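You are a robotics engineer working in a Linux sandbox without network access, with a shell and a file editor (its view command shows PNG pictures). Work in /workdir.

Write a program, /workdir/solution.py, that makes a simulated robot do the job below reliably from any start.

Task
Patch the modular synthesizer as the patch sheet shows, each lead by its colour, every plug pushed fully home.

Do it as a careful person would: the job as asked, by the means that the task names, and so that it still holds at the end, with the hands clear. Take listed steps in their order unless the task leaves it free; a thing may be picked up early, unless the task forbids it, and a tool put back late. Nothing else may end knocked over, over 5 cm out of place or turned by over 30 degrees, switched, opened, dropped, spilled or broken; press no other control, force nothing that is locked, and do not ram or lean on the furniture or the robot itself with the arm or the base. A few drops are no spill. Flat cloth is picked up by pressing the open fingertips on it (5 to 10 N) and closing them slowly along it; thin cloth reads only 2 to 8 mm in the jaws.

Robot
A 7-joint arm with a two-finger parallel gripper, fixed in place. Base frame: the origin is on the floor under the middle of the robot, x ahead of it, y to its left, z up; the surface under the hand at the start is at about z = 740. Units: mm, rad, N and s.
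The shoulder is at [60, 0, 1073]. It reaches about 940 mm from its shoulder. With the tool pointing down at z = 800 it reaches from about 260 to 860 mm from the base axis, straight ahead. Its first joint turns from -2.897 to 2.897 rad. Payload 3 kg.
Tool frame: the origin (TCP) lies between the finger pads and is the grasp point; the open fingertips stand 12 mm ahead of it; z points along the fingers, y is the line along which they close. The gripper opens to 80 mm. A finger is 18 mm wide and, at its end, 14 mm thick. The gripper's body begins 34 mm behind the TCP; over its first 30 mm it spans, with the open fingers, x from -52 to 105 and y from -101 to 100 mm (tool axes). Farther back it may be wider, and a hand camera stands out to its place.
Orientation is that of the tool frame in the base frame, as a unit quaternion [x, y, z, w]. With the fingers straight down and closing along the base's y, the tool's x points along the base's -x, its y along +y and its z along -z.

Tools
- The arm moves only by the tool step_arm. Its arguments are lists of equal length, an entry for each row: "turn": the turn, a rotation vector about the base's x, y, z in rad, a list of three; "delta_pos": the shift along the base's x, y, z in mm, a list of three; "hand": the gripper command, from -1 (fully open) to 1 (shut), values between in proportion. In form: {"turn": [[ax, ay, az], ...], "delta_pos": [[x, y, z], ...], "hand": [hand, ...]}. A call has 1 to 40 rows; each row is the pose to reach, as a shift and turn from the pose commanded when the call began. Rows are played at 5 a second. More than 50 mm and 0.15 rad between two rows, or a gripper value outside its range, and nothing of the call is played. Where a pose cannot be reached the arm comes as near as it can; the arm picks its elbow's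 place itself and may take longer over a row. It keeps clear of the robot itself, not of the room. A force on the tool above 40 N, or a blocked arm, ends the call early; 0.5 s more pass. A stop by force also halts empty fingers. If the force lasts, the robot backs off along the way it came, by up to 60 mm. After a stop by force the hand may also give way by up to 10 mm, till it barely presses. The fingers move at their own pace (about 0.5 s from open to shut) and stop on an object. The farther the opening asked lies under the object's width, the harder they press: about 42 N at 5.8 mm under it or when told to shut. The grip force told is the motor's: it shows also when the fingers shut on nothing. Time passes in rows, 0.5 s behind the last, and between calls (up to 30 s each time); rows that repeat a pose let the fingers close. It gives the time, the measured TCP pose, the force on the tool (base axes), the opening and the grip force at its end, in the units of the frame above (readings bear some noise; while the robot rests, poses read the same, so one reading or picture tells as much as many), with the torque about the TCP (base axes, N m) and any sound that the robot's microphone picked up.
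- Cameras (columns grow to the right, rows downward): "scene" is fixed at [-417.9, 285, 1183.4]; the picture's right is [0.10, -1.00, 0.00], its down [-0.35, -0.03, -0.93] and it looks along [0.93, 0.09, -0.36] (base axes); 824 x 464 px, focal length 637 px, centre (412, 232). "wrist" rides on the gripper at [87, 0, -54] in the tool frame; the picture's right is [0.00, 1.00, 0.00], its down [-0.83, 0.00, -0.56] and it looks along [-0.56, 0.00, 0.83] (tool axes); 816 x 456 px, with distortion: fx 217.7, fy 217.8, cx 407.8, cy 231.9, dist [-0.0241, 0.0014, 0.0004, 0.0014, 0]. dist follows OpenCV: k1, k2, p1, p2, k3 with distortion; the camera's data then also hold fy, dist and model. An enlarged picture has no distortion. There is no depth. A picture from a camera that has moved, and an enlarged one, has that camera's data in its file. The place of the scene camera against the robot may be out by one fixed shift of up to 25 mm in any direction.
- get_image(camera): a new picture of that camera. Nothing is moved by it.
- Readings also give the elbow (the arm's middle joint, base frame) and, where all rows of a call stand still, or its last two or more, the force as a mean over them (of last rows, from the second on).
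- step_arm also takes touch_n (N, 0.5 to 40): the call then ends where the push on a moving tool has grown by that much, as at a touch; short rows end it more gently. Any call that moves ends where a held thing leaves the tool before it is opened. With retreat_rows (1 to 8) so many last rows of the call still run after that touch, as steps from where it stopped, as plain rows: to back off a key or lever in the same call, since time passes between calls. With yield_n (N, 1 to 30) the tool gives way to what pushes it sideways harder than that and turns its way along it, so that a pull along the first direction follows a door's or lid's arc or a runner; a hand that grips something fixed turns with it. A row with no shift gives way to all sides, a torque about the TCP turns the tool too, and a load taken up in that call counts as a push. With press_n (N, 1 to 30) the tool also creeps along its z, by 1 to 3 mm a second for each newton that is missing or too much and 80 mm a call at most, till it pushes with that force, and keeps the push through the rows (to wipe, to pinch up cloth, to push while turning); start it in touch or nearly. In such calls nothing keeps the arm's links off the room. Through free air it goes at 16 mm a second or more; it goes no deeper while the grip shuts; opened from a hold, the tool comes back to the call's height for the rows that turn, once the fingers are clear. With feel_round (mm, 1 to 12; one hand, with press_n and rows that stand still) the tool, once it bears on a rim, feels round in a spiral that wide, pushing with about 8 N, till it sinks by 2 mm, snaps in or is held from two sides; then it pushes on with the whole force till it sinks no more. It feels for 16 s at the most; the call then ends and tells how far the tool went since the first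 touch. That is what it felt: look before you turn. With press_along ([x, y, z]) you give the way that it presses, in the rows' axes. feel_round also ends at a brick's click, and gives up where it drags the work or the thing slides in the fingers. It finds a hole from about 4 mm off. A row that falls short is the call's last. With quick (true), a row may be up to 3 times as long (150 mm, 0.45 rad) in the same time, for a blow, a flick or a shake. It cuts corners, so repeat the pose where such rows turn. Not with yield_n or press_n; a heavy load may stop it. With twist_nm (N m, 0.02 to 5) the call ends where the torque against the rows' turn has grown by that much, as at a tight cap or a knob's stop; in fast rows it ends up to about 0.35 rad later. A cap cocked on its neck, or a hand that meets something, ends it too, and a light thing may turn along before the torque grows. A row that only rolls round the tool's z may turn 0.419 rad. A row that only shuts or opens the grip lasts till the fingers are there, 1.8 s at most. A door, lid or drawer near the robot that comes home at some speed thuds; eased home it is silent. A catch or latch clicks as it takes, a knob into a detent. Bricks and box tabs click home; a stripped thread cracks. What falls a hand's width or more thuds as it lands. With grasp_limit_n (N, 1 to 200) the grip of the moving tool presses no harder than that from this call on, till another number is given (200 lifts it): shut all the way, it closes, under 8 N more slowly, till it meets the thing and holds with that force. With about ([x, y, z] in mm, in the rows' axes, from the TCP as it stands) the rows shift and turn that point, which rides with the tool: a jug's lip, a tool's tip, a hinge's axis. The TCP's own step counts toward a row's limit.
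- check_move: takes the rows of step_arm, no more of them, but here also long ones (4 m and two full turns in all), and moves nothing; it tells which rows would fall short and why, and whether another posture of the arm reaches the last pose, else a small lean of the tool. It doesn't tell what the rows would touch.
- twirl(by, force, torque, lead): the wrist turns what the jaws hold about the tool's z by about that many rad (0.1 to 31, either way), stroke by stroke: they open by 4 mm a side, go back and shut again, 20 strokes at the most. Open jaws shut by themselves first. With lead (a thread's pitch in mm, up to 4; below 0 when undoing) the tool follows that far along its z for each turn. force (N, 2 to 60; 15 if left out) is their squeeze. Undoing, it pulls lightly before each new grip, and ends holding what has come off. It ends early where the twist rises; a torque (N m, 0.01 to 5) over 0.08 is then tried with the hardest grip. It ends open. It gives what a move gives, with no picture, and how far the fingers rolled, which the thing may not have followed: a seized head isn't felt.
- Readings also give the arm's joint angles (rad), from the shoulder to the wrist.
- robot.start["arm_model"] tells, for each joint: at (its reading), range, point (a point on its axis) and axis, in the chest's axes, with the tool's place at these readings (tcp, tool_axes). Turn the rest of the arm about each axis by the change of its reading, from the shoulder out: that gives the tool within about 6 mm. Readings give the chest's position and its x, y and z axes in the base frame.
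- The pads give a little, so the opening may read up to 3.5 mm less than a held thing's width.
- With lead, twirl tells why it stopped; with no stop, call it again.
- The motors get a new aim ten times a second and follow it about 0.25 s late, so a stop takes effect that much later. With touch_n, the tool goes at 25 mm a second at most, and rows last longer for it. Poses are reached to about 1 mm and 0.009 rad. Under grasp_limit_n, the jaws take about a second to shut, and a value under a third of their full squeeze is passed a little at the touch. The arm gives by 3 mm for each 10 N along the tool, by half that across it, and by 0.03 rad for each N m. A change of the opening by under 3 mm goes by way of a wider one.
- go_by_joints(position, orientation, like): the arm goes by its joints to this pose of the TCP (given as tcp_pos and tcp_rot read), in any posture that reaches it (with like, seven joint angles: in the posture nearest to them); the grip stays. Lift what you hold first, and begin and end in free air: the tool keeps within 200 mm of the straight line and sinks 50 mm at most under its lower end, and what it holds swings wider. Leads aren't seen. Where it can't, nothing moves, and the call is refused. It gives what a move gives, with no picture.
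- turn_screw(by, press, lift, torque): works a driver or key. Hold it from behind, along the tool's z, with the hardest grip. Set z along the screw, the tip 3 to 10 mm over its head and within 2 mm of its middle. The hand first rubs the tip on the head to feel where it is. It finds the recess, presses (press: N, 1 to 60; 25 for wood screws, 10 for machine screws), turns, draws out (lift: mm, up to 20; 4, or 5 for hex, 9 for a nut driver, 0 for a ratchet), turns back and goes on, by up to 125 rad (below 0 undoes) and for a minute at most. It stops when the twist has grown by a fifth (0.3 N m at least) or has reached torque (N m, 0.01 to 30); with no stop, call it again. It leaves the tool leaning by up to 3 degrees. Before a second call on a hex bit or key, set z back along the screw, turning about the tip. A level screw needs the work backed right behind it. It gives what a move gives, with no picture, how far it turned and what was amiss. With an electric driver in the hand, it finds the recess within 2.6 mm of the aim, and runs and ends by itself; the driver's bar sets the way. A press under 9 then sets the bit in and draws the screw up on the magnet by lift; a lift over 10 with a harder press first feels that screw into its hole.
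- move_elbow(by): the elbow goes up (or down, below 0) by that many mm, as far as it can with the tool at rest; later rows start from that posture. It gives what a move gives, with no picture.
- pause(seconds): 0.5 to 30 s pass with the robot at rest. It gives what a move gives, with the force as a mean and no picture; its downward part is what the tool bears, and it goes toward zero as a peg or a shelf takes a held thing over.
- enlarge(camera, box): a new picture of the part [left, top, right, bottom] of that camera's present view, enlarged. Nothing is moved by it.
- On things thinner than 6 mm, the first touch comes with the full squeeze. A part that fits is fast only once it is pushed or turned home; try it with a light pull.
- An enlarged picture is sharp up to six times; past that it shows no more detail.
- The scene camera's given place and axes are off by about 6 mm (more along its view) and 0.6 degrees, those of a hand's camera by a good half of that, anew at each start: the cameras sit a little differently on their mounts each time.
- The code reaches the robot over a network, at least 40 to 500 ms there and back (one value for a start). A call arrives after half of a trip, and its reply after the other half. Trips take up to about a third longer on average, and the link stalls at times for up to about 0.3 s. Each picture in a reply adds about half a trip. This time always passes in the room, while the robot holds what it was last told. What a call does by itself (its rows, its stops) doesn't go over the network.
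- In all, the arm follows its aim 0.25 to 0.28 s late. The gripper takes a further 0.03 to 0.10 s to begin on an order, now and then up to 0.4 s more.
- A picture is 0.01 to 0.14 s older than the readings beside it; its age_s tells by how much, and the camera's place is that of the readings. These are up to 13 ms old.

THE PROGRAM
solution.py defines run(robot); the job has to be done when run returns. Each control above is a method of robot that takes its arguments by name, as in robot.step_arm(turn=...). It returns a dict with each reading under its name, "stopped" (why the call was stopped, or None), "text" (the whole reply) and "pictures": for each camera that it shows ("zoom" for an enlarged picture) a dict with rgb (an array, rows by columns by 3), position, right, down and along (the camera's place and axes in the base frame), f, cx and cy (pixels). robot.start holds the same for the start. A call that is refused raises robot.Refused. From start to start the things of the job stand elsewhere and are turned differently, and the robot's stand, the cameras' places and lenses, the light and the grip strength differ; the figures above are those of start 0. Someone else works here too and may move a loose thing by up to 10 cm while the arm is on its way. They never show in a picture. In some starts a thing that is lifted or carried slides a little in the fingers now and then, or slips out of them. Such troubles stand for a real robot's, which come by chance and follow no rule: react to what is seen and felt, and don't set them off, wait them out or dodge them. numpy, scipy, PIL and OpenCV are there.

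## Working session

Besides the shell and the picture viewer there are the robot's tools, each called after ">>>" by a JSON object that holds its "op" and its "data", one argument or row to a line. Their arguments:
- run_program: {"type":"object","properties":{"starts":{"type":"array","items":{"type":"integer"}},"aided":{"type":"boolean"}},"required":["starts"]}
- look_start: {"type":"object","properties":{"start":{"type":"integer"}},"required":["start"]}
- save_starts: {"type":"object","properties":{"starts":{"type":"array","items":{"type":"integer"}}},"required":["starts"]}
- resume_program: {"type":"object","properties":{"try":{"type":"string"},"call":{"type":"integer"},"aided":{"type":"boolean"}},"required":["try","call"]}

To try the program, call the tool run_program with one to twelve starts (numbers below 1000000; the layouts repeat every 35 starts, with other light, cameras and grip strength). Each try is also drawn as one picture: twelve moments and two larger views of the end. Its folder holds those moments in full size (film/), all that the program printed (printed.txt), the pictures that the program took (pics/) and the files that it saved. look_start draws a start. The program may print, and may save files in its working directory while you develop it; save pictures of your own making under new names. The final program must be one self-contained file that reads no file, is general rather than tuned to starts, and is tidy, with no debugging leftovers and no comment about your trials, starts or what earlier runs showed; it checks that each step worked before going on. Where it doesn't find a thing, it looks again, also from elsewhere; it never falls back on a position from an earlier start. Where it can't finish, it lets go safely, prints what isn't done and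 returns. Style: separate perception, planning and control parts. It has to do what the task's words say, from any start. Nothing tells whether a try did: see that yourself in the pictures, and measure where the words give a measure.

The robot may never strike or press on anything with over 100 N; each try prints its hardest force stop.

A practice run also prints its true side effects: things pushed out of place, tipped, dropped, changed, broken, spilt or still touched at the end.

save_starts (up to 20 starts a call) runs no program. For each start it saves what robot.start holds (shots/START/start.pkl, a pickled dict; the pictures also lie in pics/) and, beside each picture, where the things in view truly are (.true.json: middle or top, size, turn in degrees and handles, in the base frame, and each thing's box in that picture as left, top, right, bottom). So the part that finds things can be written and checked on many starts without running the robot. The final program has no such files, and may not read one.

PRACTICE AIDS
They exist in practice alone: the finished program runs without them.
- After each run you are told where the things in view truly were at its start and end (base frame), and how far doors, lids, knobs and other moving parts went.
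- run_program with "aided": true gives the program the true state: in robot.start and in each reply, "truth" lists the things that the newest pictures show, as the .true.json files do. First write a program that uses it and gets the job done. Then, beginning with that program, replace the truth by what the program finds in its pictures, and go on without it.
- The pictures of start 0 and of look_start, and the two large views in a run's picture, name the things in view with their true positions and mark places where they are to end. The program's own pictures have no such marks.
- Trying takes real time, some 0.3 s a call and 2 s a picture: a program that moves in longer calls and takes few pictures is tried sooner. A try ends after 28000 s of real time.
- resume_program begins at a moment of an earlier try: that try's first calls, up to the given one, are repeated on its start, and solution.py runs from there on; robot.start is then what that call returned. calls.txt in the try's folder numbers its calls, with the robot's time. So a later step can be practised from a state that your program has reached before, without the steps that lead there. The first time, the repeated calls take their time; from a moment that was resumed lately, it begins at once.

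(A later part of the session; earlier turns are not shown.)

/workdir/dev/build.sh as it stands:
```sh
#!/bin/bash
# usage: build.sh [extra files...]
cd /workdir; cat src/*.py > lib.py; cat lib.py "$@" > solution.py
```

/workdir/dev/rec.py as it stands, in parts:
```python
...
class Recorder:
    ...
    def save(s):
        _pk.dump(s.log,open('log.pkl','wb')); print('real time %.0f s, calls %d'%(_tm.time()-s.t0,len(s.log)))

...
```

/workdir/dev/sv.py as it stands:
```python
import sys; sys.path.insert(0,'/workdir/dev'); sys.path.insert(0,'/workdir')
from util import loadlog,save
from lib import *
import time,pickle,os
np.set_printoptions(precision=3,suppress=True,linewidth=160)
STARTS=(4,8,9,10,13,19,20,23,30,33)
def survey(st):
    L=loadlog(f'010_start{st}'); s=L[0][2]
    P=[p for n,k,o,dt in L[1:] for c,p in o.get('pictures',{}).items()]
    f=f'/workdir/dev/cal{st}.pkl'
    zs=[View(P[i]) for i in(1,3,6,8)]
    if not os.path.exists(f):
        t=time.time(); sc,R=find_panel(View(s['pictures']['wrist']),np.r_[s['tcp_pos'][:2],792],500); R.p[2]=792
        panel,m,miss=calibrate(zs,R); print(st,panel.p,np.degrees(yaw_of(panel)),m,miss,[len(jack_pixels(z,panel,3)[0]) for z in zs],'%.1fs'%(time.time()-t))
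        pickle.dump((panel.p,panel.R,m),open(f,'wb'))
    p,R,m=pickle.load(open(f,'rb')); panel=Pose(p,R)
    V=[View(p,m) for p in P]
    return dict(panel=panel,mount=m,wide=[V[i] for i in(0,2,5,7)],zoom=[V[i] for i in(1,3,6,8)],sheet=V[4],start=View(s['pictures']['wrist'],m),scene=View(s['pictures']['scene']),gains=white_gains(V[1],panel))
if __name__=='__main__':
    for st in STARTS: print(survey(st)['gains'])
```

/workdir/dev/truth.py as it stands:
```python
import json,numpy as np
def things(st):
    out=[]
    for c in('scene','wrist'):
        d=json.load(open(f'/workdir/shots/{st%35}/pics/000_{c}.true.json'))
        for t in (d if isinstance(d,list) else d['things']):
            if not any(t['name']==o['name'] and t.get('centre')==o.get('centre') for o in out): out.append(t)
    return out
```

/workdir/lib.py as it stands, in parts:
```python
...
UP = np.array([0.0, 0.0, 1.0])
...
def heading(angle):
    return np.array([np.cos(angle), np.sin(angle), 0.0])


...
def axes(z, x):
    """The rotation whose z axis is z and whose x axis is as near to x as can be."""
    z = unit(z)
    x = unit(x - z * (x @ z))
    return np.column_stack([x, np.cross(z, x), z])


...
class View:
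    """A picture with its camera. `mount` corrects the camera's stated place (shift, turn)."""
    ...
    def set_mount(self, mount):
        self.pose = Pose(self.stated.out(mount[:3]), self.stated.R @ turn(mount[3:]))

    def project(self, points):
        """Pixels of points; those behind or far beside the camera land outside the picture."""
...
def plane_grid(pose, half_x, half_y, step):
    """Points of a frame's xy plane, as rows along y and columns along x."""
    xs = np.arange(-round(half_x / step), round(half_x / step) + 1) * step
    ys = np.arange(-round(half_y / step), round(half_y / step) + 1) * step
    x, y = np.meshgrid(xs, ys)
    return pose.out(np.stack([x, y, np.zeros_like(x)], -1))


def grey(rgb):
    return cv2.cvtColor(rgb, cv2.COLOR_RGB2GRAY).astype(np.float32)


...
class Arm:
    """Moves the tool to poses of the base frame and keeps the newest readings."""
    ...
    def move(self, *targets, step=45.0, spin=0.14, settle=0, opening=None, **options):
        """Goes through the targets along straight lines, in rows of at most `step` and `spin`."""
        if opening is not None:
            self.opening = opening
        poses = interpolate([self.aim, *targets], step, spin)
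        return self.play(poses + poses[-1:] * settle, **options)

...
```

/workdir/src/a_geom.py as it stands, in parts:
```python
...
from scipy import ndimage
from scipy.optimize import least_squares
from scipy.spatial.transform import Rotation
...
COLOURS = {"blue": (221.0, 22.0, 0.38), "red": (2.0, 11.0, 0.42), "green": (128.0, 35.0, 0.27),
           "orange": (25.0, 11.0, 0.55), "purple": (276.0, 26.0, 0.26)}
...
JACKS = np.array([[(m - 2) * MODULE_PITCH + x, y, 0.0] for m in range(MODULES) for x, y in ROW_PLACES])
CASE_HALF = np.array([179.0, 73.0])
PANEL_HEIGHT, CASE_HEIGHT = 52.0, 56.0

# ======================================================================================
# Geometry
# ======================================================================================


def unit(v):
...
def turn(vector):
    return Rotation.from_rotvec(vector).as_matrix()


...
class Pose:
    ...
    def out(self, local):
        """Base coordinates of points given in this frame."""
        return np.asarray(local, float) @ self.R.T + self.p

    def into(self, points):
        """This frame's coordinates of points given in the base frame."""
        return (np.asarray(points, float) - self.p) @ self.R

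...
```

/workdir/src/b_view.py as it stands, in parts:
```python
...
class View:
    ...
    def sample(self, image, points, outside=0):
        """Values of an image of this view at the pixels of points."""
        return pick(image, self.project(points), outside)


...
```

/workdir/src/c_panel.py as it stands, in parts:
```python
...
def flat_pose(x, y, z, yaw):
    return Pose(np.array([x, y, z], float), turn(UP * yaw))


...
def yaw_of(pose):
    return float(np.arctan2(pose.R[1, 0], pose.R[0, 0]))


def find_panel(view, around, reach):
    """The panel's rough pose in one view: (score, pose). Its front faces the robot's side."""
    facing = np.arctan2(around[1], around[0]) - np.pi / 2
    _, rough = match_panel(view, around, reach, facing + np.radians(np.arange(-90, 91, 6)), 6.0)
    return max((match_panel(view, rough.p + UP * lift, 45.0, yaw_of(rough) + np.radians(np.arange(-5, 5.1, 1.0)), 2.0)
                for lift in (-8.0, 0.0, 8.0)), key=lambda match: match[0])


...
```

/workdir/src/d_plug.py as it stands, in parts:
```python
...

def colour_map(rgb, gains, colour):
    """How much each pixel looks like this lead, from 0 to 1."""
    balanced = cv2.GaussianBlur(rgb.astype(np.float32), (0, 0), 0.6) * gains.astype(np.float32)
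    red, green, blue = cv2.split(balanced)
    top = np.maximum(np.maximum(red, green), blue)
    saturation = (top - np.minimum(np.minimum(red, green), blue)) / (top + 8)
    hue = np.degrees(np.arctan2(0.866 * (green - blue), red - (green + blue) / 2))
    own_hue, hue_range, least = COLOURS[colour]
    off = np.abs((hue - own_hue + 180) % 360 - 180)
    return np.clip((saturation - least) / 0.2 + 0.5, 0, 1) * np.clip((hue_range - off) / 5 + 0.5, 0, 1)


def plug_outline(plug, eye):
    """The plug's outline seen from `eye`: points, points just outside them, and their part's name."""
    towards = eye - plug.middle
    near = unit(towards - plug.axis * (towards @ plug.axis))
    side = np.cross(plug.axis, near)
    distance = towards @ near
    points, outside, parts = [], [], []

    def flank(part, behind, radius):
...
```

View /workdir/v/x.png

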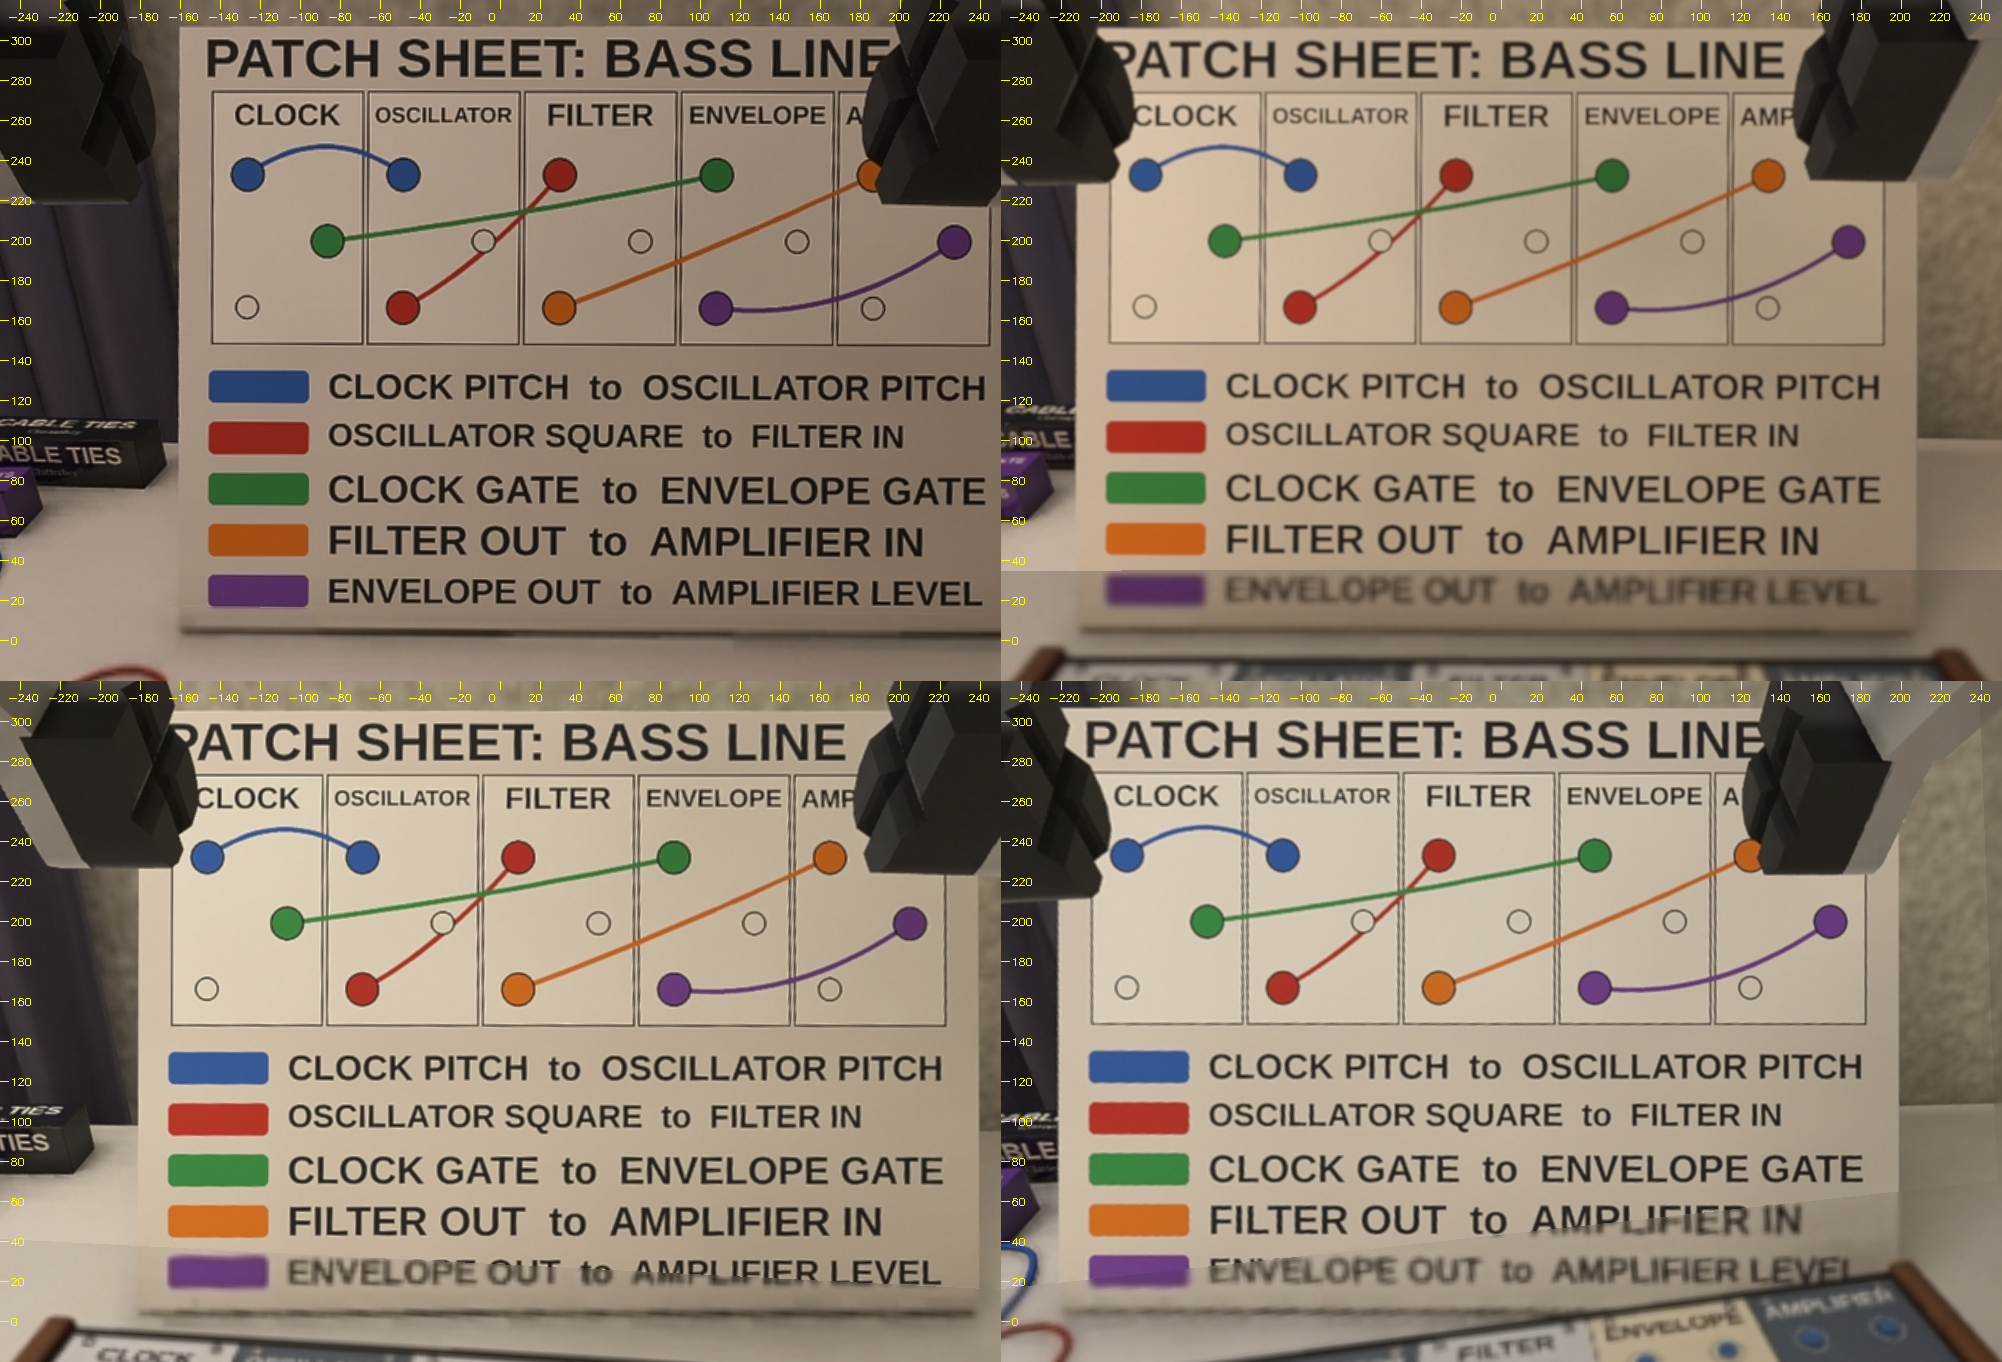

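```bash
cd /workdir && python3 - <<'EOF'
s=open('src/a_geom.py').read()
s=s.replace('''PANEL_HEIGHT, CASE_HEIGHT = 52.0, 56.0
''','''PANEL_HEIGHT, CASE_HEIGHT = 52.0, 56.0

# Patch sheet, in its own frame: x along its foot, y up its slope. Its diagram is the panel, enlarged.
SHEET_SIZE, SHEET_SLOPE, SHEET_STAND = (420.0, 306.0), np.radians(60.0), 200.0
SHEET_JACKS = 1.18 * JACKS + [0.0, 218.4, 0.0]
SHEET_BARS = np.array([[-170.0, 127.0 - 25.55 * line, 0.0] for line in range(5)])
''')
s=s.replace("from scipy.optimize import least_squares","from scipy.optimize import least_squares, minimize")
open('src/a_geom.py','w').write(s)
s=open('src/d_plug.py').read()
i=s.index('def colour_map'); j=s.index('def plug_outline')
cm=s[i:j]; s=s[:i]+s[j:]
open('src/d_plug.py','w').write(s)
open('src/b_view.py','a').write('\n\n'+cm.rstrip()+'\n')
EOF
cat > src/c_sheet.py <<'EOF'


# ======================================================================================
# Perception: the patch sheet
# ======================================================================================


def sheet_face(foot):
    """The frame of the printed face of a sheet whose foot has this pose."""
    return Pose(foot.p, foot.R @ turn([SHEET_SLOPE, 0.0, 0.0]))


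def find_sheet(view, gains, panel):
    """The pose of the sheet's foot on the table behind the panel, from its coloured marks."""
    coloured = np.max([colour_map(view.rgb, gains, colour) for colour in COLOURS], axis=0)
    coloured = cv2.GaussianBlur(coloured, (0, 0), 4.0) - cv2.GaussianBlur(coloured, (0, 0), 14.0)
    marks = np.vstack([SHEET_JACKS, SHEET_BARS - [17, 0, 0], SHEET_BARS + [17, 0, 0]])

    def foot(x):
        return flat_pose(*panel.out([x[0], x[1], -PANEL_HEIGHT]), yaw_of(panel) + x[2] / 200)

    places = np.stack(np.meshgrid(np.arange(-200, 201, 6.0), np.arange(60, 330, 6.0), [0.0]), -1).reshape(-1, 3)
    trials = []
    for swing in np.arange(-150, 151, 8.0):
        points = (places @ panel.R.T)[:, None] + sheet_face(foot([0, 0, swing])).out(marks)
        scores = view.sample(coloured, points).sum(1)
        trials.append((scores.max(), [*places[scores.argmax(), :2], swing]))
    start = np.array(max(trials)[1])
    fit = minimize(lambda x: -view.sample(coloured, sheet_face(foot(x)).out(marks)).sum(), start, method="Nelder-Mead",
                   options=dict(initial_simplex=start + np.vstack([np.zeros(3), 4 * np.eye(3)]), xatol=0.2, fatol=0.01))
    return foot(fit.x)


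def read_sheet(view, gains, foot):
    """The patch as {colour: its two jacks}, in the sheet's order; None unless all of it is legible."""
    spot = 4.0 * np.array([[0, 0, 0], [1, 1, 0], [1, -1, 0], [-1, 1, 0], [-1, -1, 0]]) / np.sqrt(2)
    face = sheet_face(foot)
    patch, lines = {}, {}
    for colour in COLOURS:
        shade = colour_map(view.rgb, gains, colour)
        discs = view.sample(shade, face.out(SHEET_JACKS[:, None] + spot)).mean(1)
        bars = view.sample(shade, face.out(SHEET_BARS[:, None] + spot * [4, 1, 1])).mean(1)
        if np.sum(discs > 0.65) != 2:
            return None
        patch[colour] = tuple(int(jack) for jack in np.flatnonzero(discs > 0.65))
        lines[colour] = int(bars.argmax()) if bars.max() > 0.4 else len(bars)
    return {colour: patch[colour] for colour in sorted(patch, key=lines.get)}
EOF
dev/build.sh; cat > dev/t_sheet.py <<'EOF'
from sv import *
for st in STARTS:
    S=survey(st); P=S['panel']
    for V in (S['sheet'],S['wide'][1]):
        t=time.time(); F=find_sheet(V,S['gains'],P); print(st,P.into(F.p),round(np.degrees(yaw_of(F)-yaw_of(P)),1),read_sheet(V,S['gains'],F),'%.1f'%(time.time()-t))
        if V is S['sheet']: pickle.dump((F.p,F.R),open(f'dev/sheet{st}.pkl','wb'))
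EOF
python3 dev/t_sheet.py
```

```text
4 [-10.862 136.205 -52.   ] -11.5 {'blue': (0, 3), 'red': (5, 6), 'green': (1, 9), 'orange': (8, 12), 'purple': (11, 13)} 0.3
4 [-12.537 133.997 -52.   ] -12.4 {'blue': (0, 3), 'red': (5, 6), 'green': (1, 9), 'orange': (8, 12), 'purple': (11, 13)} 0.3
8 [ -2.82  143.516 -52.   ] -0.0 {'blue': (0, 3), 'red': (5, 6), 'green': (1, 9), 'orange': (8, 12), 'purple': (11, 13)} 0.2
8 [ -3.972 143.082 -52.   ] -0.6 {'blue': (0, 3), 'red': (5, 6), 'green': (1, 9), 'orange': (8, 12), 'purple': (11, 13)} 0.2
9 [ 17.788 153.892 -52.   ] 19.4 {'blue': (0, 3), 'red': (5, 6), 'green': (1, 9), 'orange': (8, 12), 'purple': (11, 13)} 0.2
9 [ 15.622 154.88  -52.   ] 18.5 {'blue': (0, 3), 'red': (5, 6), 'green': (1, 9), 'orange': (8, 12), 'purple': (11, 13)} 0.2
10 [ -2.608 132.546 -52.   ] 3.4 None 0.2
10 [ -3.567 131.278 -52.   ] 2.9 None 0.2
13 [-13.726 154.147 -52.   ] 4.4 None 0.2
13 [-14.123 152.894 -52.   ] 3.9 None 0.2
19 [-39.575 151.396 -52.   ] -5.2 None 0.2
19 [-39.08  148.566 -52.   ] -5.3 None 0.2
20 [  0.559 155.305 -52.   ] -1.7 {'blue': (0, 3), 'red': (5, 6), 'green': (1, 9), 'orange': (8, 12), 'purple': (11, 13)} 0.3
20 [ -0.355 154.646 -52.   ] -2.2 {'blue': (0, 3), 'red': (5, 6), 'green': (1, 9), 'orange': (8, 12), 'purple': (11, 13)} 0.2
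23 [ 29.293 156.137 -52.   ] 5.4 {'blue': (0, 3), 'red': (5, 6), 'green': (1, 9), 'orange': (8, 12), 'purple': (11, 13)} 0.2
23 [ 28.505 156.51  -52.   ] 4.9 {'blue': (0, 3), 'red': (5, 6), 'green': (1, 9), 'orange': (8, 12), 'purple': (11, 13)} 0.2
30 [ 49.499 179.442 -52.   ] 1.3 {'blue': (0, 3), 'red': (5, 6), 'green': (1, 9), 'orange': (8, 12), 'purple': (11, 13)} 0.2
30 [ 48.605 177.657 -52.   ] 0.5 {'blue': (0, 3), 'red': (5, 6), 'green': (1, 9), 'orange': (8, 12), 'purple': (11, 13)} 0.2
33 [  4.841 141.989 -52.   ] -2.7 {'blue': (0, 3), 'red': (5, 6), 'green': (1, 9), 'orange': (8, 12), 'purple': (11, 13)} 0.2
33 [  6.226 138.769 -52.   ] -2.2 {'blue': (0, 3), 'red': (5, 6), 'green': (1, 9), 'orange': (8, 12), 'purple': (11, 13)} 0.2
```

```bash
cd /workdir && cat > dev/t_plan.py <<'EOF'
from sv import *
ims=[]
for st in (4,9,33):
    S=survey(st); P=S['panel']; T=Pose(P.out([0,0,-52]),P.R); g=plane_grid(T,700,450,3.)[::-1]
    ims.append(np.hstack([V.sample(V.rgb,g) for V in [S['wide'][0],S['wide'][2],S['wide'][3],S['scene']]]))
save('v/x.png',np.vstack(ims))
EOF
python3 dev/t_plan.py
```

```text
(no output)
```

View /workdir/v/x.png

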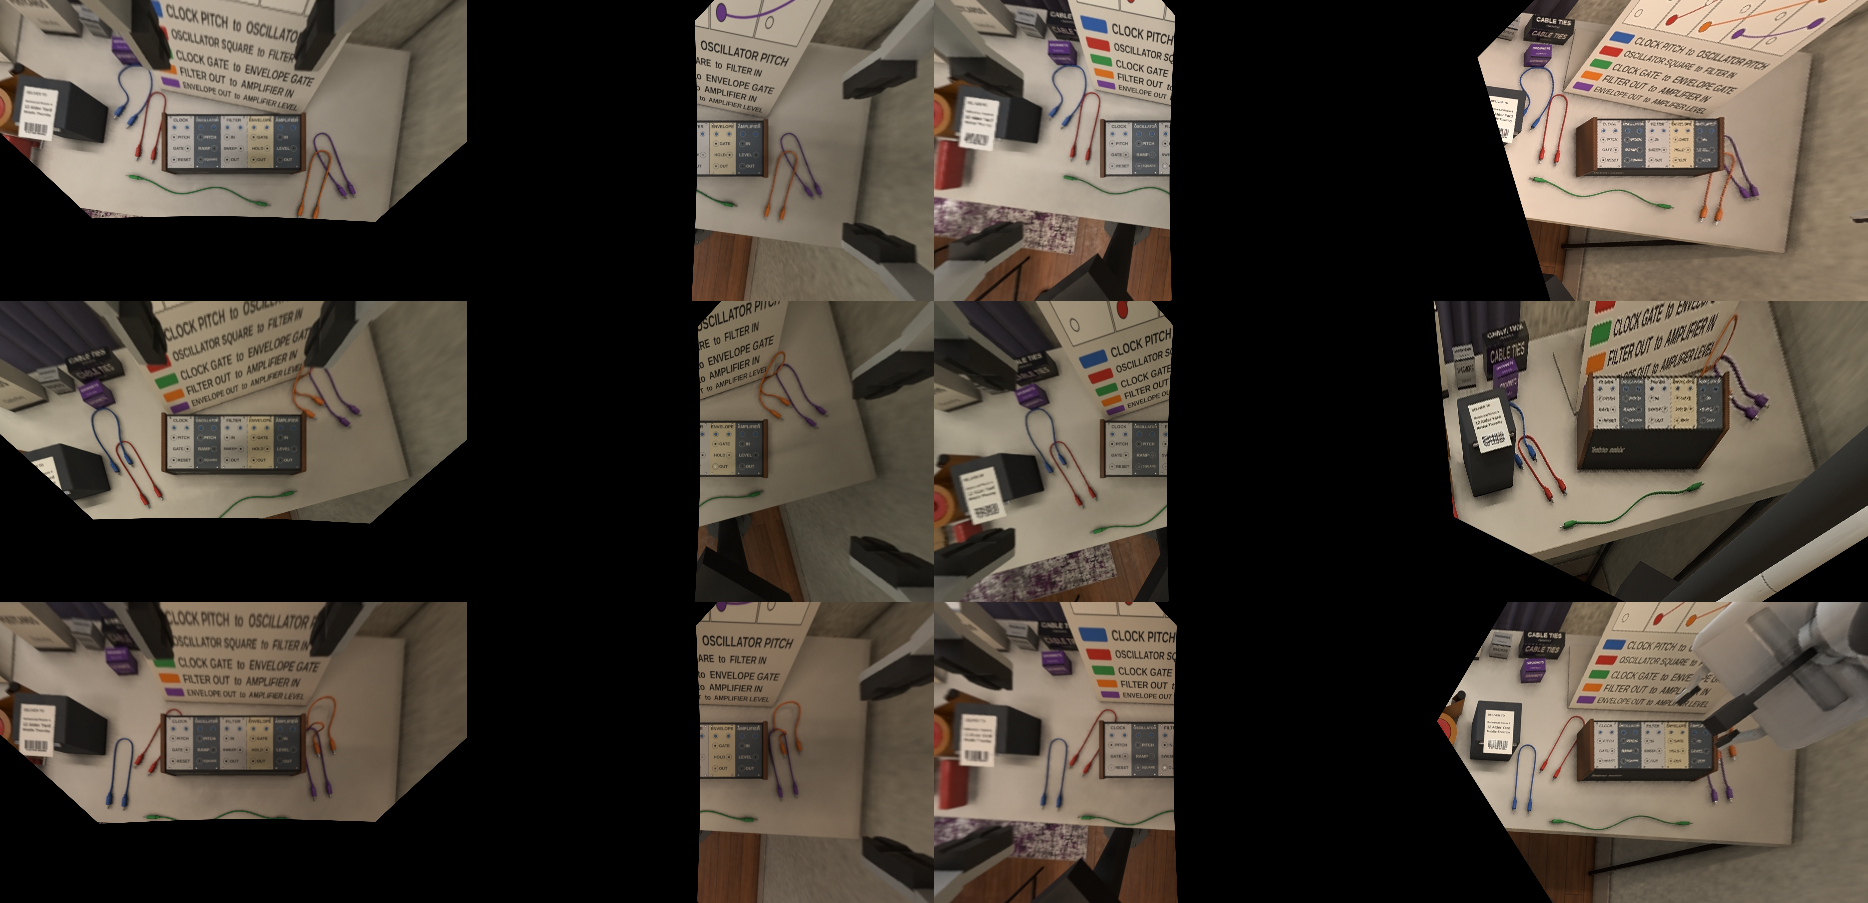

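```bash
cd /workdir && cat > dev/t_wall.py <<'EOF'
from sv import *
from truth import things
for st in STARTS:
    S=survey(st); P=S['panel']; Vs=[S['wide'][0],S['wide'][1],S['wide'][2],S['start']]; G=[grey(V.rgb) for V in Vs]
    hp=lambda z:(lambda z:cv2.GaussianBlur(z,(0,0),1.)-cv2.GaussianBlur(z,(0,0),3))(np.nan_to_num(z,nan=np.nanmean(z) if np.isfinite(z).any() else 0))
    res=[]
    for yaw in np.arange(-25,26,1.5):
      for d in range(400,760,6):
        R=P.R@turn(UP*np.radians(yaw)); F=Pose(P.out([0,0,-10])+R[:,0]*d,np.column_stack([R[:,1],UP,R[:,0]])); g=plane_grid(F,200,40,4.)
        I=[V.sample(x,g,np.nan) for V,x in zip(Vs[:2]+Vs[3:],G[:2]+G[3:])]; H=[hp(i) for i in I]; c=0
        for a,b in((0,1),(0,2),(1,2)):
            m=np.isfinite(I[a]+I[b])
            if m.sum()>500: c+=np.corrcoef(H[a][m],H[b][m])[0,1]
        res.append((c,yaw,d))
    c,yaw,d=max(res); n=P.R@heading(np.radians(yaw))
    pl=[round(d-(np.array(t['centre'])-P.p)@n) for t in things(st) if 'purple patch plug' in t['name']]
    print(st,round(c,2),yaw,d,'wall yaw base',round(np.degrees(yaw_of(P))+yaw),'purple to wall',pl)
EOF
python3 dev/t_wall.py
```

```text
4 2.85 -7.0 508 wall yaw base -44 purple to wall [174, 147]
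8 2.75 -11.5 478 wall yaw base -54 purple to wall [127, 86]
9 2.86 14.0 502 wall yaw base -46 purple to wall [163, 126]
10 2.7 5.0 502 wall yaw base -44 purple to wall [267, 223]
13 2.76 5.0 514 wall yaw base -44 purple to wall [198, 159]
19 2.57 5.0 460 wall yaw base -40 purple to wall [149, 111]
20 2.48 24.5 610 wall yaw base -21 purple to wall [384, 340]
23 2.62 -13.0 478 wall yaw base -62 purple to wall [158, 120]
30 2.45 -16.0 442 wall yaw base -57 purple to wall [101, 55]
33 2.59 18.5 610 wall yaw base -23 purple to wall [425, 380]
```

```bash
cd /workdir && cat > src/p_eye.py <<'EOF'


class Camera:
    """The hand camera."""

    def __init__(self, arm):
        self.arm = arm
        self.mount = np.zeros(6)
        self.lens = View(arm.robot.start["pictures"]["wrist"])
        self.in_tool = Pose(arm.pose.into(self.lens.stated.p), arm.pose.R.T @ self.lens.stated.R)

    def picture(self):
        return View(self.arm.robot.get_image(camera="wrist")["pictures"]["wrist"], self.mount)

    def close_up(self, points, margin=8):
        """An enlarged picture that holds these points."""
        self.lens.stated = Pose(self.arm.pose.out(self.in_tool.p), self.arm.pose.R @ self.in_tool.R)
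        self.lens.set_mount(self.mount)
        pixels = np.clip(self.lens.project(np.reshape(points, (-1, 3))), 0, self.lens.size)
        low, high = pixels.min(0) - margin, pixels.max(0) + margin
        size = self.lens.size * np.clip(np.max((high - low) / self.lens.size), 1 / 6, 1.0)
        corner = np.clip((low + high - size) / 2, 0, self.lens.size - size)
        box = [int(edge) for edge in (*corner, *(corner + size))]
        return View(self.arm.robot.enlarge(camera="wrist", box=box)["pictures"]["zoom"], self.mount)
EOF
cat > dev/e7.py <<'EOF'
@recorded
def run(robot):
    arm=Arm(robot); s=robot.start; cam=Camera(arm)
    sc,P=find_panel(View(s['pictures']['wrist']),np.r_[arm.pose.p[:2],792],500); P.p[2]=792
    u,v=P.R[:,0],P.R[:,1]
    arm.move(Pose(P.out([0,-70,270]),axes(-UP+0.65*v,-v)),settle=1); cam.close_up(P.out([[x,y,z] for x in(-260,260) for y,z in((110,-52),(260,190))]))
    arm.move(Pose(P.out([0,-70,180]),axes(-UP,-v)),settle=1); cam.close_up(P.out(JACKS),20); cam.picture()
    for side in(1,-1):
        R=axes(-UP+0.25*side*u,-side*u)
        arm.move(Pose(P.out([side*130,-10,170]),R),settle=1); cam.close_up(P.out(JACKS[side*JACKS[:,0]>40]),20); cam.picture()
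        arm.move(Pose(P.out([side*130,-55,170]),R),settle=1); cam.picture()
        arm.move(Pose(P.out([side*130,-10,215]),R),settle=1); cam.picture()
EOF
dev/build.sh dev/rec.py dev/e7.py
```

```text
(no output)
```

>>> {"op": "run_program", "data": {
  "starts": [8,10,11,19,20,30,33,27]
}}

```text
start 8: the program ran to its end; ended at 24 s after 19 calls; force stops 0; side effects: none; picture: runs/011_start8/film.png
truly, at the start (base frame, mm): blue patch lead middle [395.0, 511.0, 742.0]; blue patch plug middle [315.0, 431.0, 745.0], turned -33.0 degrees; blue patch plug middle [354.0, 405.0, 745.0], turned -33.0 degrees; red patch lead middle [360.0, 338.0, 742.0]; red patch plug middle [250.0, 312.0, 745.0], turned -65.0 degrees; red patch plug middle [269.0, 270.0, 745.0], turned -65.0 degrees; green patch lead middle [496.0, -17.0, 742.0]; green patch plug middle [364.0, 125.0, 745.0], turned -140.0 degrees; green patch plug middle [629.0, -158.0, 745.0], turned -140.0 degrees; orange patch lead middle [741.0, 25.0, 742.0]; orange patch plug middle [663.0, -57.0, 745.0], turned -55.0 degrees; purple patch lead middle [798.0, -36.0, 742.0]; purple patch plug middle [725.0, -123.0, 745.0], turned -28.0 degrees; purple patch plug middle [766.0, -144.0, 745.0], turned -28.0 degrees; modular synthesizer middle [513.0, 157.0, 768.0], turned -43.0 degrees; patch sheet middle [676.0, 337.0, 873.0], turned -43.0 degrees
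truly, at the end (base frame, mm): blue patch lead middle [395.0, 511.0, 742.0]; blue patch plug middle [315.0, 431.0, 745.0], turned -33.0 degrees; blue patch plug middle [354.0, 405.0, 745.0], turned -33.0 degrees; red patch lead middle [360.0, 338.0, 742.0]; red patch plug middle [250.0, 312.0, 745.0], turned -65.0 degrees; red patch plug middle [269.0, 270.0, 745.0], turned -65.0 degrees; green patch lead middle [496.0, -17.0, 742.0]; green patch plug middle [364.0, 125.0, 745.0], turned -140.0 degrees; green patch plug middle [629.0, -158.0, 745.0], turned -140.0 degrees; orange patch plug middle [663.0, -57.0, 745.0], turned -55.0 degrees; purple patch lead middle [798.0, -36.0, 742.0]; purple patch plug middle [725.0, -123.0, 745.0], turned -28.0 degrees; purple patch plug middle [766.0, -144.0, 745.0], turned -28.0 degrees; modular synthesizer middle [513.0, 157.0, 768.0], turned -43.0 degrees; patch sheet middle [676.0, 337.0, 873.0], turned -43.0 degrees; address label middle [214.0, 494.0, 815.0], turned -45.0 degrees
real time 35 s, calls 20

start 10: the program ran to its end; ended at 20 s after 19 calls; force stops 0; side effects: none; picture: runs/011_start10/film.png
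truly, at the start (base frame, mm): blue patch lead middle [301.0, 563.0, 742.0]; blue patch plug middle [193.0, 529.0, 745.0], turned -61.0 degrees; blue patch plug middle [215.0, 489.0, 745.0], turned -61.0 degrees; red patch lead middle [401.0, 542.0, 742.0]; red patch plug middle [298.0, 496.0, 745.0], turned -54.0 degrees; red patch plug middle [325.0, 459.0, 745.0], turned -54.0 degrees; green patch lead middle [490.0, 169.0, 742.0]; green patch plug middle [358.0, 311.0, 745.0], turned -140.0 degrees; green patch plug middle [622.0, 28.0, 745.0], turned -140.0 degrees; orange patch lead middle [777.0, 327.0, 767.0]; orange patch plug middle [741.0, 236.0, 746.0], turned -25.0 degrees; orange patch plug middle [785.0, 220.0, 745.0], turned -21.0 degrees; purple patch lead middle [719.0, 205.0, 742.0]; purple patch plug middle [648.0, 116.0, 745.0], turned -27.0 degrees; purple patch plug middle [689.0, 96.0, 745.0], turned -27.0 degrees; modular synthesizer middle [563.0, 366.0, 768.0], turned -49.0 degrees
truly, at the end (base frame, mm): blue patch lead middle [301.0, 563.0, 742.0]; blue patch plug middle [193.0, 529.0, 745.0], turned -61.0 degrees; blue patch plug middle [215.0, 489.0, 745.0], turned -61.0 degrees; red patch lead middle [401.0, 542.0, 742.0]; red patch plug middle [298.0, 496.0, 745.0], turned -54.0 degrees; red patch plug middle [325.0, 459.0, 745.0], turned -54.0 degrees; green patch lead middle [490.0, 169.0, 742.0]; green patch plug middle [358.0, 311.0, 745.0], turned -140.0 degrees; green patch plug middle [622.0, 28.0, 745.0], turned -140.0 degrees; orange patch lead middle [777.0, 327.0, 767.0]; purple patch lead middle [719.0, 205.0, 742.0]; purple patch plug middle [648.0, 116.0, 745.0], turned -27.0 degrees; purple patch plug middle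 [689.0, 96.0, 745.0], turned -27.0 degrees; modular synthesizer middle [563.0, 366.0, 768.0], turned -49.0 degrees; patch sheet middle [733.0, 523.0, 873.0], turned -46.0 degrees; address label middle [249.0, 670.0, 815.0], turned -45.0 degrees
real time 30 s, calls 20

start 11: the program ran to its end; ended at 22 s after 19 calls; force stops 0; side effects: none; picture: runs/011_start11/film.png
truly, at the start (base frame, mm): blue patch lead middle [188.0, 631.0, 742.0]; blue patch plug middle [99.0, 556.0, 745.0], turned -26.0 degrees; blue patch plug middle [140.0, 535.0, 745.0], turned -26.0 degrees; red patch lead middle [343.0, 526.0, 742.0]; red patch plug middle [230.0, 517.0, 745.0], turned -74.0 degrees; red patch plug middle [242.0, 473.0, 745.0], turned -74.0 degrees; green patch lead middle [304.0, 271.0, 742.0]; green patch plug middle [164.0, 405.0, 745.0], turned -137.0 degrees; green patch plug middle [444.0, 136.0, 745.0], turned -137.0 degrees; orange patch lead middle [666.0, 256.0, 742.0]; orange patch plug middle [647.0, 185.0, 745.0], turned -21.0 degrees; purple patch lead middle [780.0, 126.0, 742.0]; purple patch plug middle [670.0, 100.0, 745.0], turned -65.0 degrees; purple patch plug middle [689.0, 58.0, 745.0], turned -65.0 degrees; address label middle [107.0, 670.0, 815.0], turned -45.0 degrees; label feeder middle [126.0, 689.0, 777.0], turned -45.0 degrees
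truly, at the end (base frame, mm): blue patch lead middle [188.0, 631.0, 742.0]; blue patch plug middle [99.0, 556.0, 745.0], turned -26.0 degrees; blue patch plug middle [140.0, 535.0, 745.0], turned -26.0 degrees; red patch lead middle [343.0, 526.0, 742.0]; red patch plug middle [230.0, 517.0, 745.0], turned -74.0 degrees; red patch plug middle [242.0, 473.0, 745.0], turned -74.0 degrees; green patch lead middle [304.0, 271.0, 742.0]; green patch plug middle [164.0, 405.0, 745.0], turned -137.0 degrees; green patch plug middle [444.0, 136.0, 745.0], turned -137.0 degrees; orange patch lead middle [666.0, 256.0, 742.0]; orange patch plug middle [647.0, 185.0, 745.0], turned -21.0 degrees; purple patch lead middle [780.0, 126.0, 742.0]; purple patch plug middle [670.0, 100.0, 745.0], turned -65.0 degrees; purple patch plug middle [689.0, 58.0, 745.0], turned -65.0 degrees; modular synthesizer middle [434.0, 357.0, 768.0], turned -44.0 degrees; patch sheet middle [661.0, 456.0, 873.0], turned -45.0 degrees
real time 33 s, calls 20

start 19: the program ran to its end; ended at 21 s after 19 calls; force stops 0; side effects: none; picture: runs/011_start19/film.png
truly, at the start (base frame, mm): blue patch lead middle [192.0, 643.0, 742.0]; blue patch plug middle [95.0, 584.0, 745.0], turned -47.0 degrees; blue patch plug middle [127.0, 550.0, 745.0], turned -47.0 degrees; red patch lead middle [338.0, 620.0, 742.0]; red patch plug middle [234.0, 576.0, 745.0], turned -55.0 degrees; red patch plug middle [260.0, 538.0, 745.0], turned -55.0 degrees; green patch lead middle [399.0, 322.0, 742.0]; green patch plug middle [261.0, 458.0, 745.0], turned -138.0 degrees; green patch plug middle [537.0, 185.0, 745.0], turned -138.0 degrees; orange patch lead middle [659.0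, 302.0, 742.0]; orange patch plug middle [562.0, 244.0, 745.0], turned -47.0 degrees; orange patch plug middle [593.0, 210.0, 745.0], turned -47.0 degrees; purple patch lead middle [718.0, 138.0, 742.0]; purple patch plug middle [605.0, 130.0, 745.0], turned -74.0 degrees; purple patch plug middle [618.0, 86.0, 745.0], turned -74.0 degrees; modular synthesizer middle [462.0, 443.0, 768.0], turned -45.0 degrees
truly, at the end (base frame, mm): blue patch lead middle [192.0, 643.0, 742.0]; blue patch plug middle [95.0, 584.0, 745.0], turned -47.0 degrees; blue patch plug middle [127.0, 550.0, 745.0], turned -47.0 degrees; red patch lead middle [338.0, 620.0, 742.0]; red patch plug middle [234.0, 576.0, 745.0], turned -55.0 degrees; red patch plug middle [260.0, 538.0, 745.0], turned -55.0 degrees; green patch lead middle [399.0, 322.0, 742.0]; green patch plug middle [261.0, 458.0, 745.0], turned -138.0 degrees; green patch plug middle [537.0, 185.0, 745.0], turned -138.0 degrees; orange patch plug middle [562.0, 244.0, 745.0], turned -47.0 degrees; orange patch plug middle [593.0, 210.0, 745.0], turned -47.0 degrees; purple patch lead middle [718.0, 138.0, 742.0]; purple patch plug middle [605.0, 130.0, 745.0], turned -74.0 degrees; purple patch plug middle [618.0, 86.0, 745.0], turned -74.0 degrees; modular synthesizer middle [462.0, 443.0, 768.0], turned -45.0 degrees; patch sheet middle [616.0, 641.0, 873.0], turned -50.0 degrees
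real time 32 s, calls 20

start 20: the program ran to its end; ended at 23 s after 19 calls; force stops 0; side effects: none; picture: runs/011_start20/film.png
truly, at the start (base frame, mm): blue patch lead middle [446.0, 620.0, 742.0]; blue patch plug middle [355.0, 553.0, 745.0], turned -42.0 degrees; blue patch plug middle [389.0, 522.0, 745.0], turned -42.0 degrees; red patch lead middle [362.0, 544.0, 743.0]; red patch plug middle [283.0, 462.0, 745.0], turned -32.0 degrees; red patch plug middle [322.0, 437.0, 745.0], turned -32.0 degrees; green patch lead middle [381.0, 311.0, 742.0]; green patch plug middle [226.0, 428.0, 745.0], turned -130.0 degrees; green patch plug middle [536.0, 194.0, 745.0], turned -130.0 degrees; orange patch lead middle [738.0, 206.0, 745.0]; orange patch plug middle [652.0, 136.0, 746.0], turned -37.0 degrees; orange patch plug middle [682.0, 105.0, 746.0], turned -37.0 degrees; purple patch lead middle [690.0, 135.0, 742.0]; purple patch plug middle [650.0, 29.0, 745.0], turned -10.0 degrees; purple patch plug middle [695.0, 22.0, 745.0], turned -12.0 degrees; modular synthesizer middle [530.0, 341.0, 768.0], turned -46.0 degrees
truly, at the end (base frame, mm): blue patch lead middle [446.0, 620.0, 742.0]; blue patch plug middle [355.0, 553.0, 745.0], turned -42.0 degrees; blue patch plug middle [389.0, 522.0, 745.0], turned -42.0 degrees; red patch lead middle [362.0, 544.0, 743.0]; red patch plug middle [283.0, 462.0, 745.0], turned -32.0 degrees; red patch plug middle [322.0, 437.0, 745.0], turned -32.0 degrees; green patch lead middle [381.0, 311.0, 742.0]; green patch plug middle [226.0, 428.0, 745.0], turned -130.0 degrees; green patch plug middle [536.0, 194.0, 745.0], turned -130.0 degrees; orange patch plug middle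 [652.0, 136.0, 746.0], turned -37.0 degrees; orange patch plug middle [682.0, 105.0, 746.0], turned -37.0 degrees; purple patch lead middle [690.0, 135.0, 742.0]; purple patch plug middle [650.0, 29.0, 745.0], turned -10.0 degrees; purple patch plug middle [695.0, 22.0, 745.0], turned -12.0 degrees; modular synthesizer middle [530.0, 341.0, 768.0], turned -46.0 degrees; patch sheet middle [715.0, 516.0, 873.0], turned -48.0 degrees
real time 33 s, calls 20

start 30: the program ran to its end; ended at 19 s after 19 calls; force stops 0; side effects: none; picture: runs/011_start30/film.png
truly, at the start (base frame, mm): blue patch lead middle [400.0, 594.0, 742.0]; blue patch plug middle [316.0, 528.0, 745.0], turned -40.0 degrees; blue patch plug middle [350.0, 498.0, 745.0], turned -40.0 degrees; red patch lead middle [410.0, 408.0, 742.0]; red patch plug middle [298.0, 388.0, 745.0], turned -68.0 degrees; red patch plug middle [315.0, 345.0, 745.0], turned -68.0 degrees; green patch lead middle [369.0, 158.0, 742.0]; green patch plug middle [246.0, 308.0, 745.0], turned -143.0 degrees; green patch plug middle [493.0, 9.0, 745.0], turned -144.0 degrees; orange patch plug middle [611.0, 1.0, 745.0], turned -30.0 degrees; orange patch plug middle [650.0, -23.0, 745.0], turned -30.0 degrees; purple patch lead middle [752.0, -51.0, 742.0]; purple patch plug middle [649.0, -97.0, 745.0], turned -54.0 degrees; purple patch plug middle [676.0, -134.0, 745.0], turned -54.0 degrees; address label middle [214.0, 564.0, 815.0], turned -45.0 degrees; label feeder middle [232.0, 583.0, 777.0], turned -45.0 degrees
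truly, at the end (base frame, mm): blue patch lead middle [400.0, 594.0, 742.0]; blue patch plug middle [316.0, 528.0, 745.0], turned -40.0 degrees; blue patch plug middle [350.0, 498.0, 745.0], turned -40.0 degrees; red patch lead middle [410.0, 408.0, 742.0]; red patch plug middle [298.0, 388.0, 745.0], turned -68.0 degrees; red patch plug middle [315.0, 345.0, 745.0], turned -68.0 degrees; green patch lead middle [369.0, 158.0, 742.0]; green patch plug middle [246.0, 308.0, 745.0], turned -143.0 degrees; green patch plug middle [493.0, 9.0, 745.0], turned -144.0 degrees; orange patch plug middle [611.0, 1.0, 745.0], turned -30.0 degrees; orange patch plug middle [650.0, -23.0, 745.0], turned -30.0 degrees; purple patch lead middle [752.0, -51.0, 742.0]; purple patch plug middle [649.0, -97.0, 745.0], turned -54.0 degrees; purple patch plug middle [676.0, -134.0, 745.0], turned -54.0 degrees; modular synthesizer middle [509.0, 219.0, 768.0], turned -41.0 degrees; patch sheet middle [728.0, 395.0, 873.0], turned -41.0 degrees
real time 30 s, calls 20

start 33: the program ran to its end; ended at 19 s after 19 calls; force stops 0; side effects: none; picture: runs/011_start33/film.png
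truly, at the start (base frame, mm): blue patch lead middle [364.0, 487.0, 742.0]; blue patch plug middle [266.0, 430.0, 745.0], turned -48.0 degrees; blue patch plug middle [296.0, 396.0, 745.0], turned -48.0 degrees; red patch lead middle [521.0, 472.0, 742.0]; red patch plug middle [408.0, 459.0, 745.0], turned -72.0 degrees; red patch plug middle [423.0, 416.0, 745.0], turned -72.0 degrees; green patch lead middle [471.0, 180.0, 742.0]; green patch plug middle [327.0, 311.0, 745.0], turned -136.0 degrees; green patch plug middle [614.0, 49.0, 745.0], turned -136.0 degrees; orange patch lead middle [871.0, 193.0, 761.0]; orange patch plug middle [824.0, 135.0, 745.0], turned -25.0 degrees; orange patch plug middle [865.0, 111.0, 745.0], turned -29.0 degrees; purple patch lead middle [809.0, 130.0, 744.0]; purple patch plug middle [733.0, 47.0, 745.0], turned -31.0 degrees; purple patch plug middle [772.0, 23.0, 745.0], turned -31.0 degrees; address label middle [320.0, 600.0, 815.0], turned -45.0 degrees
truly, at the end (base frame, mm): blue patch lead middle [364.0, 487.0, 742.0]; blue patch plug middle [266.0, 430.0, 745.0], turned -48.0 degrees; blue patch plug middle [296.0, 396.0, 745.0], turned -48.0 degrees; red patch lead middle [521.0, 472.0, 742.0]; red patch plug middle [408.0, 459.0, 745.0], turned -72.0 degrees; red patch plug middle [423.0, 416.0, 745.0], turned -72.0 degrees; green patch lead middle [471.0, 180.0, 742.0]; green patch plug middle [327.0, 311.0, 745.0], turned -136.0 degrees; green patch plug middle [614.0, 49.0, 745.0], turned -136.0 degrees; orange patch lead middle [871.0, 193.0, 761.0]; orange patch plug middle [824.0, 135.0, 745.0], turned -25.0 degrees; orange patch plug middle [865.0, 111.0, 745.0], turned -29.0 degrees; purple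 patch lead middle [809.0, 130.0, 744.0]; purple patch plug middle [733.0, 47.0, 745.0], turned -31.0 degrees; purple patch plug middle [772.0, 23.0, 745.0], turned -31.0 degrees; modular synthesizer middle [637.0, 294.0, 768.0], turned -42.0 degrees
real time 32 s, calls 20

start 27: the program ran to its end; ended at 27 s after 19 calls; force stops 0; side effects: none; picture: runs/011_start27/film.png
truly, at the start (base frame, mm): blue patch lead middle [582.0, -211.0, 742.0]; blue patch plug middle [518.0, -116.0, 745.0], turned -131.0 degrees; blue patch plug middle [488.0, -151.0, 745.0], turned -131.0 degrees; red patch lead middle [541.0, -345.0, 742.0]; red patch plug middle [478.0, -251.0, 745.0], turned -135.0 degrees; red patch plug middle [446.0, -283.0, 745.0], turned -135.0 degrees; green patch lead middle [239.0, -279.0, 742.0]; green patch plug middle [387.0, -153.0, 745.0], turned 127.0 degrees; green patch plug middle [91.0, -404.0, 745.0], turned 127.0 degrees; orange patch lead middle [175.0, -624.0, 742.0]; orange patch plug middle [97.0, -541.0, 745.0], turned -123.0 degrees; orange patch plug middle [72.0, -580.0, 745.0], turned -123.0 degrees; purple patch lead middle [251.0, -739.0, 744.0]; purple patch plug middle [178.0, -651.0, 745.0], turned -127.0 degrees; purple patch plug middle [151.0, -687.0, 745.0], turned -127.0 degrees; modular synthesizer middle [291.0, -427.0, 768.0], turned -141.0 degrees
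truly, at the end (base frame, mm): blue patch lead middle [582.0, -211.0, 742.0]; blue patch plug middle [518.0, -116.0, 745.0], turned -131.0 degrees; blue patch plug middle [488.0, -151.0, 745.0], turned -131.0 degrees; red patch lead middle [541.0, -345.0, 742.0]; red patch plug middle [478.0, -251.0, 745.0], turned -135.0 degrees; red patch plug middle [446.0, -283.0, 745.0], turned -135.0 degrees; green patch lead middle [239.0, -279.0, 742.0]; green patch plug middle [387.0, -153.0, 745.0], turned 127.0 degrees; green patch plug middle [91.0, -404.0, 745.0], turned 127.0 degrees; orange patch plug middle [97.0, -541.0, 745.0], turned -123.0 degrees; orange patch plug middle [72.0, -580.0, 745.0], turned -123.0 degrees; purple patch lead middle [251.0, -739.0, 744.0]; modular synthesizer middle [291.0, -427.0, 768.0], turned -141.0 degrees; patch sheet middle [491.0, -635.0, 873.0], turned -132.0 degrees; address label middle [635.0, -143.0, 815.0], turned -135.0 degrees; label feeder middle [653.0, -161.0, 777.0], turned -135.0 degrees
real time 33 s, calls 20
```

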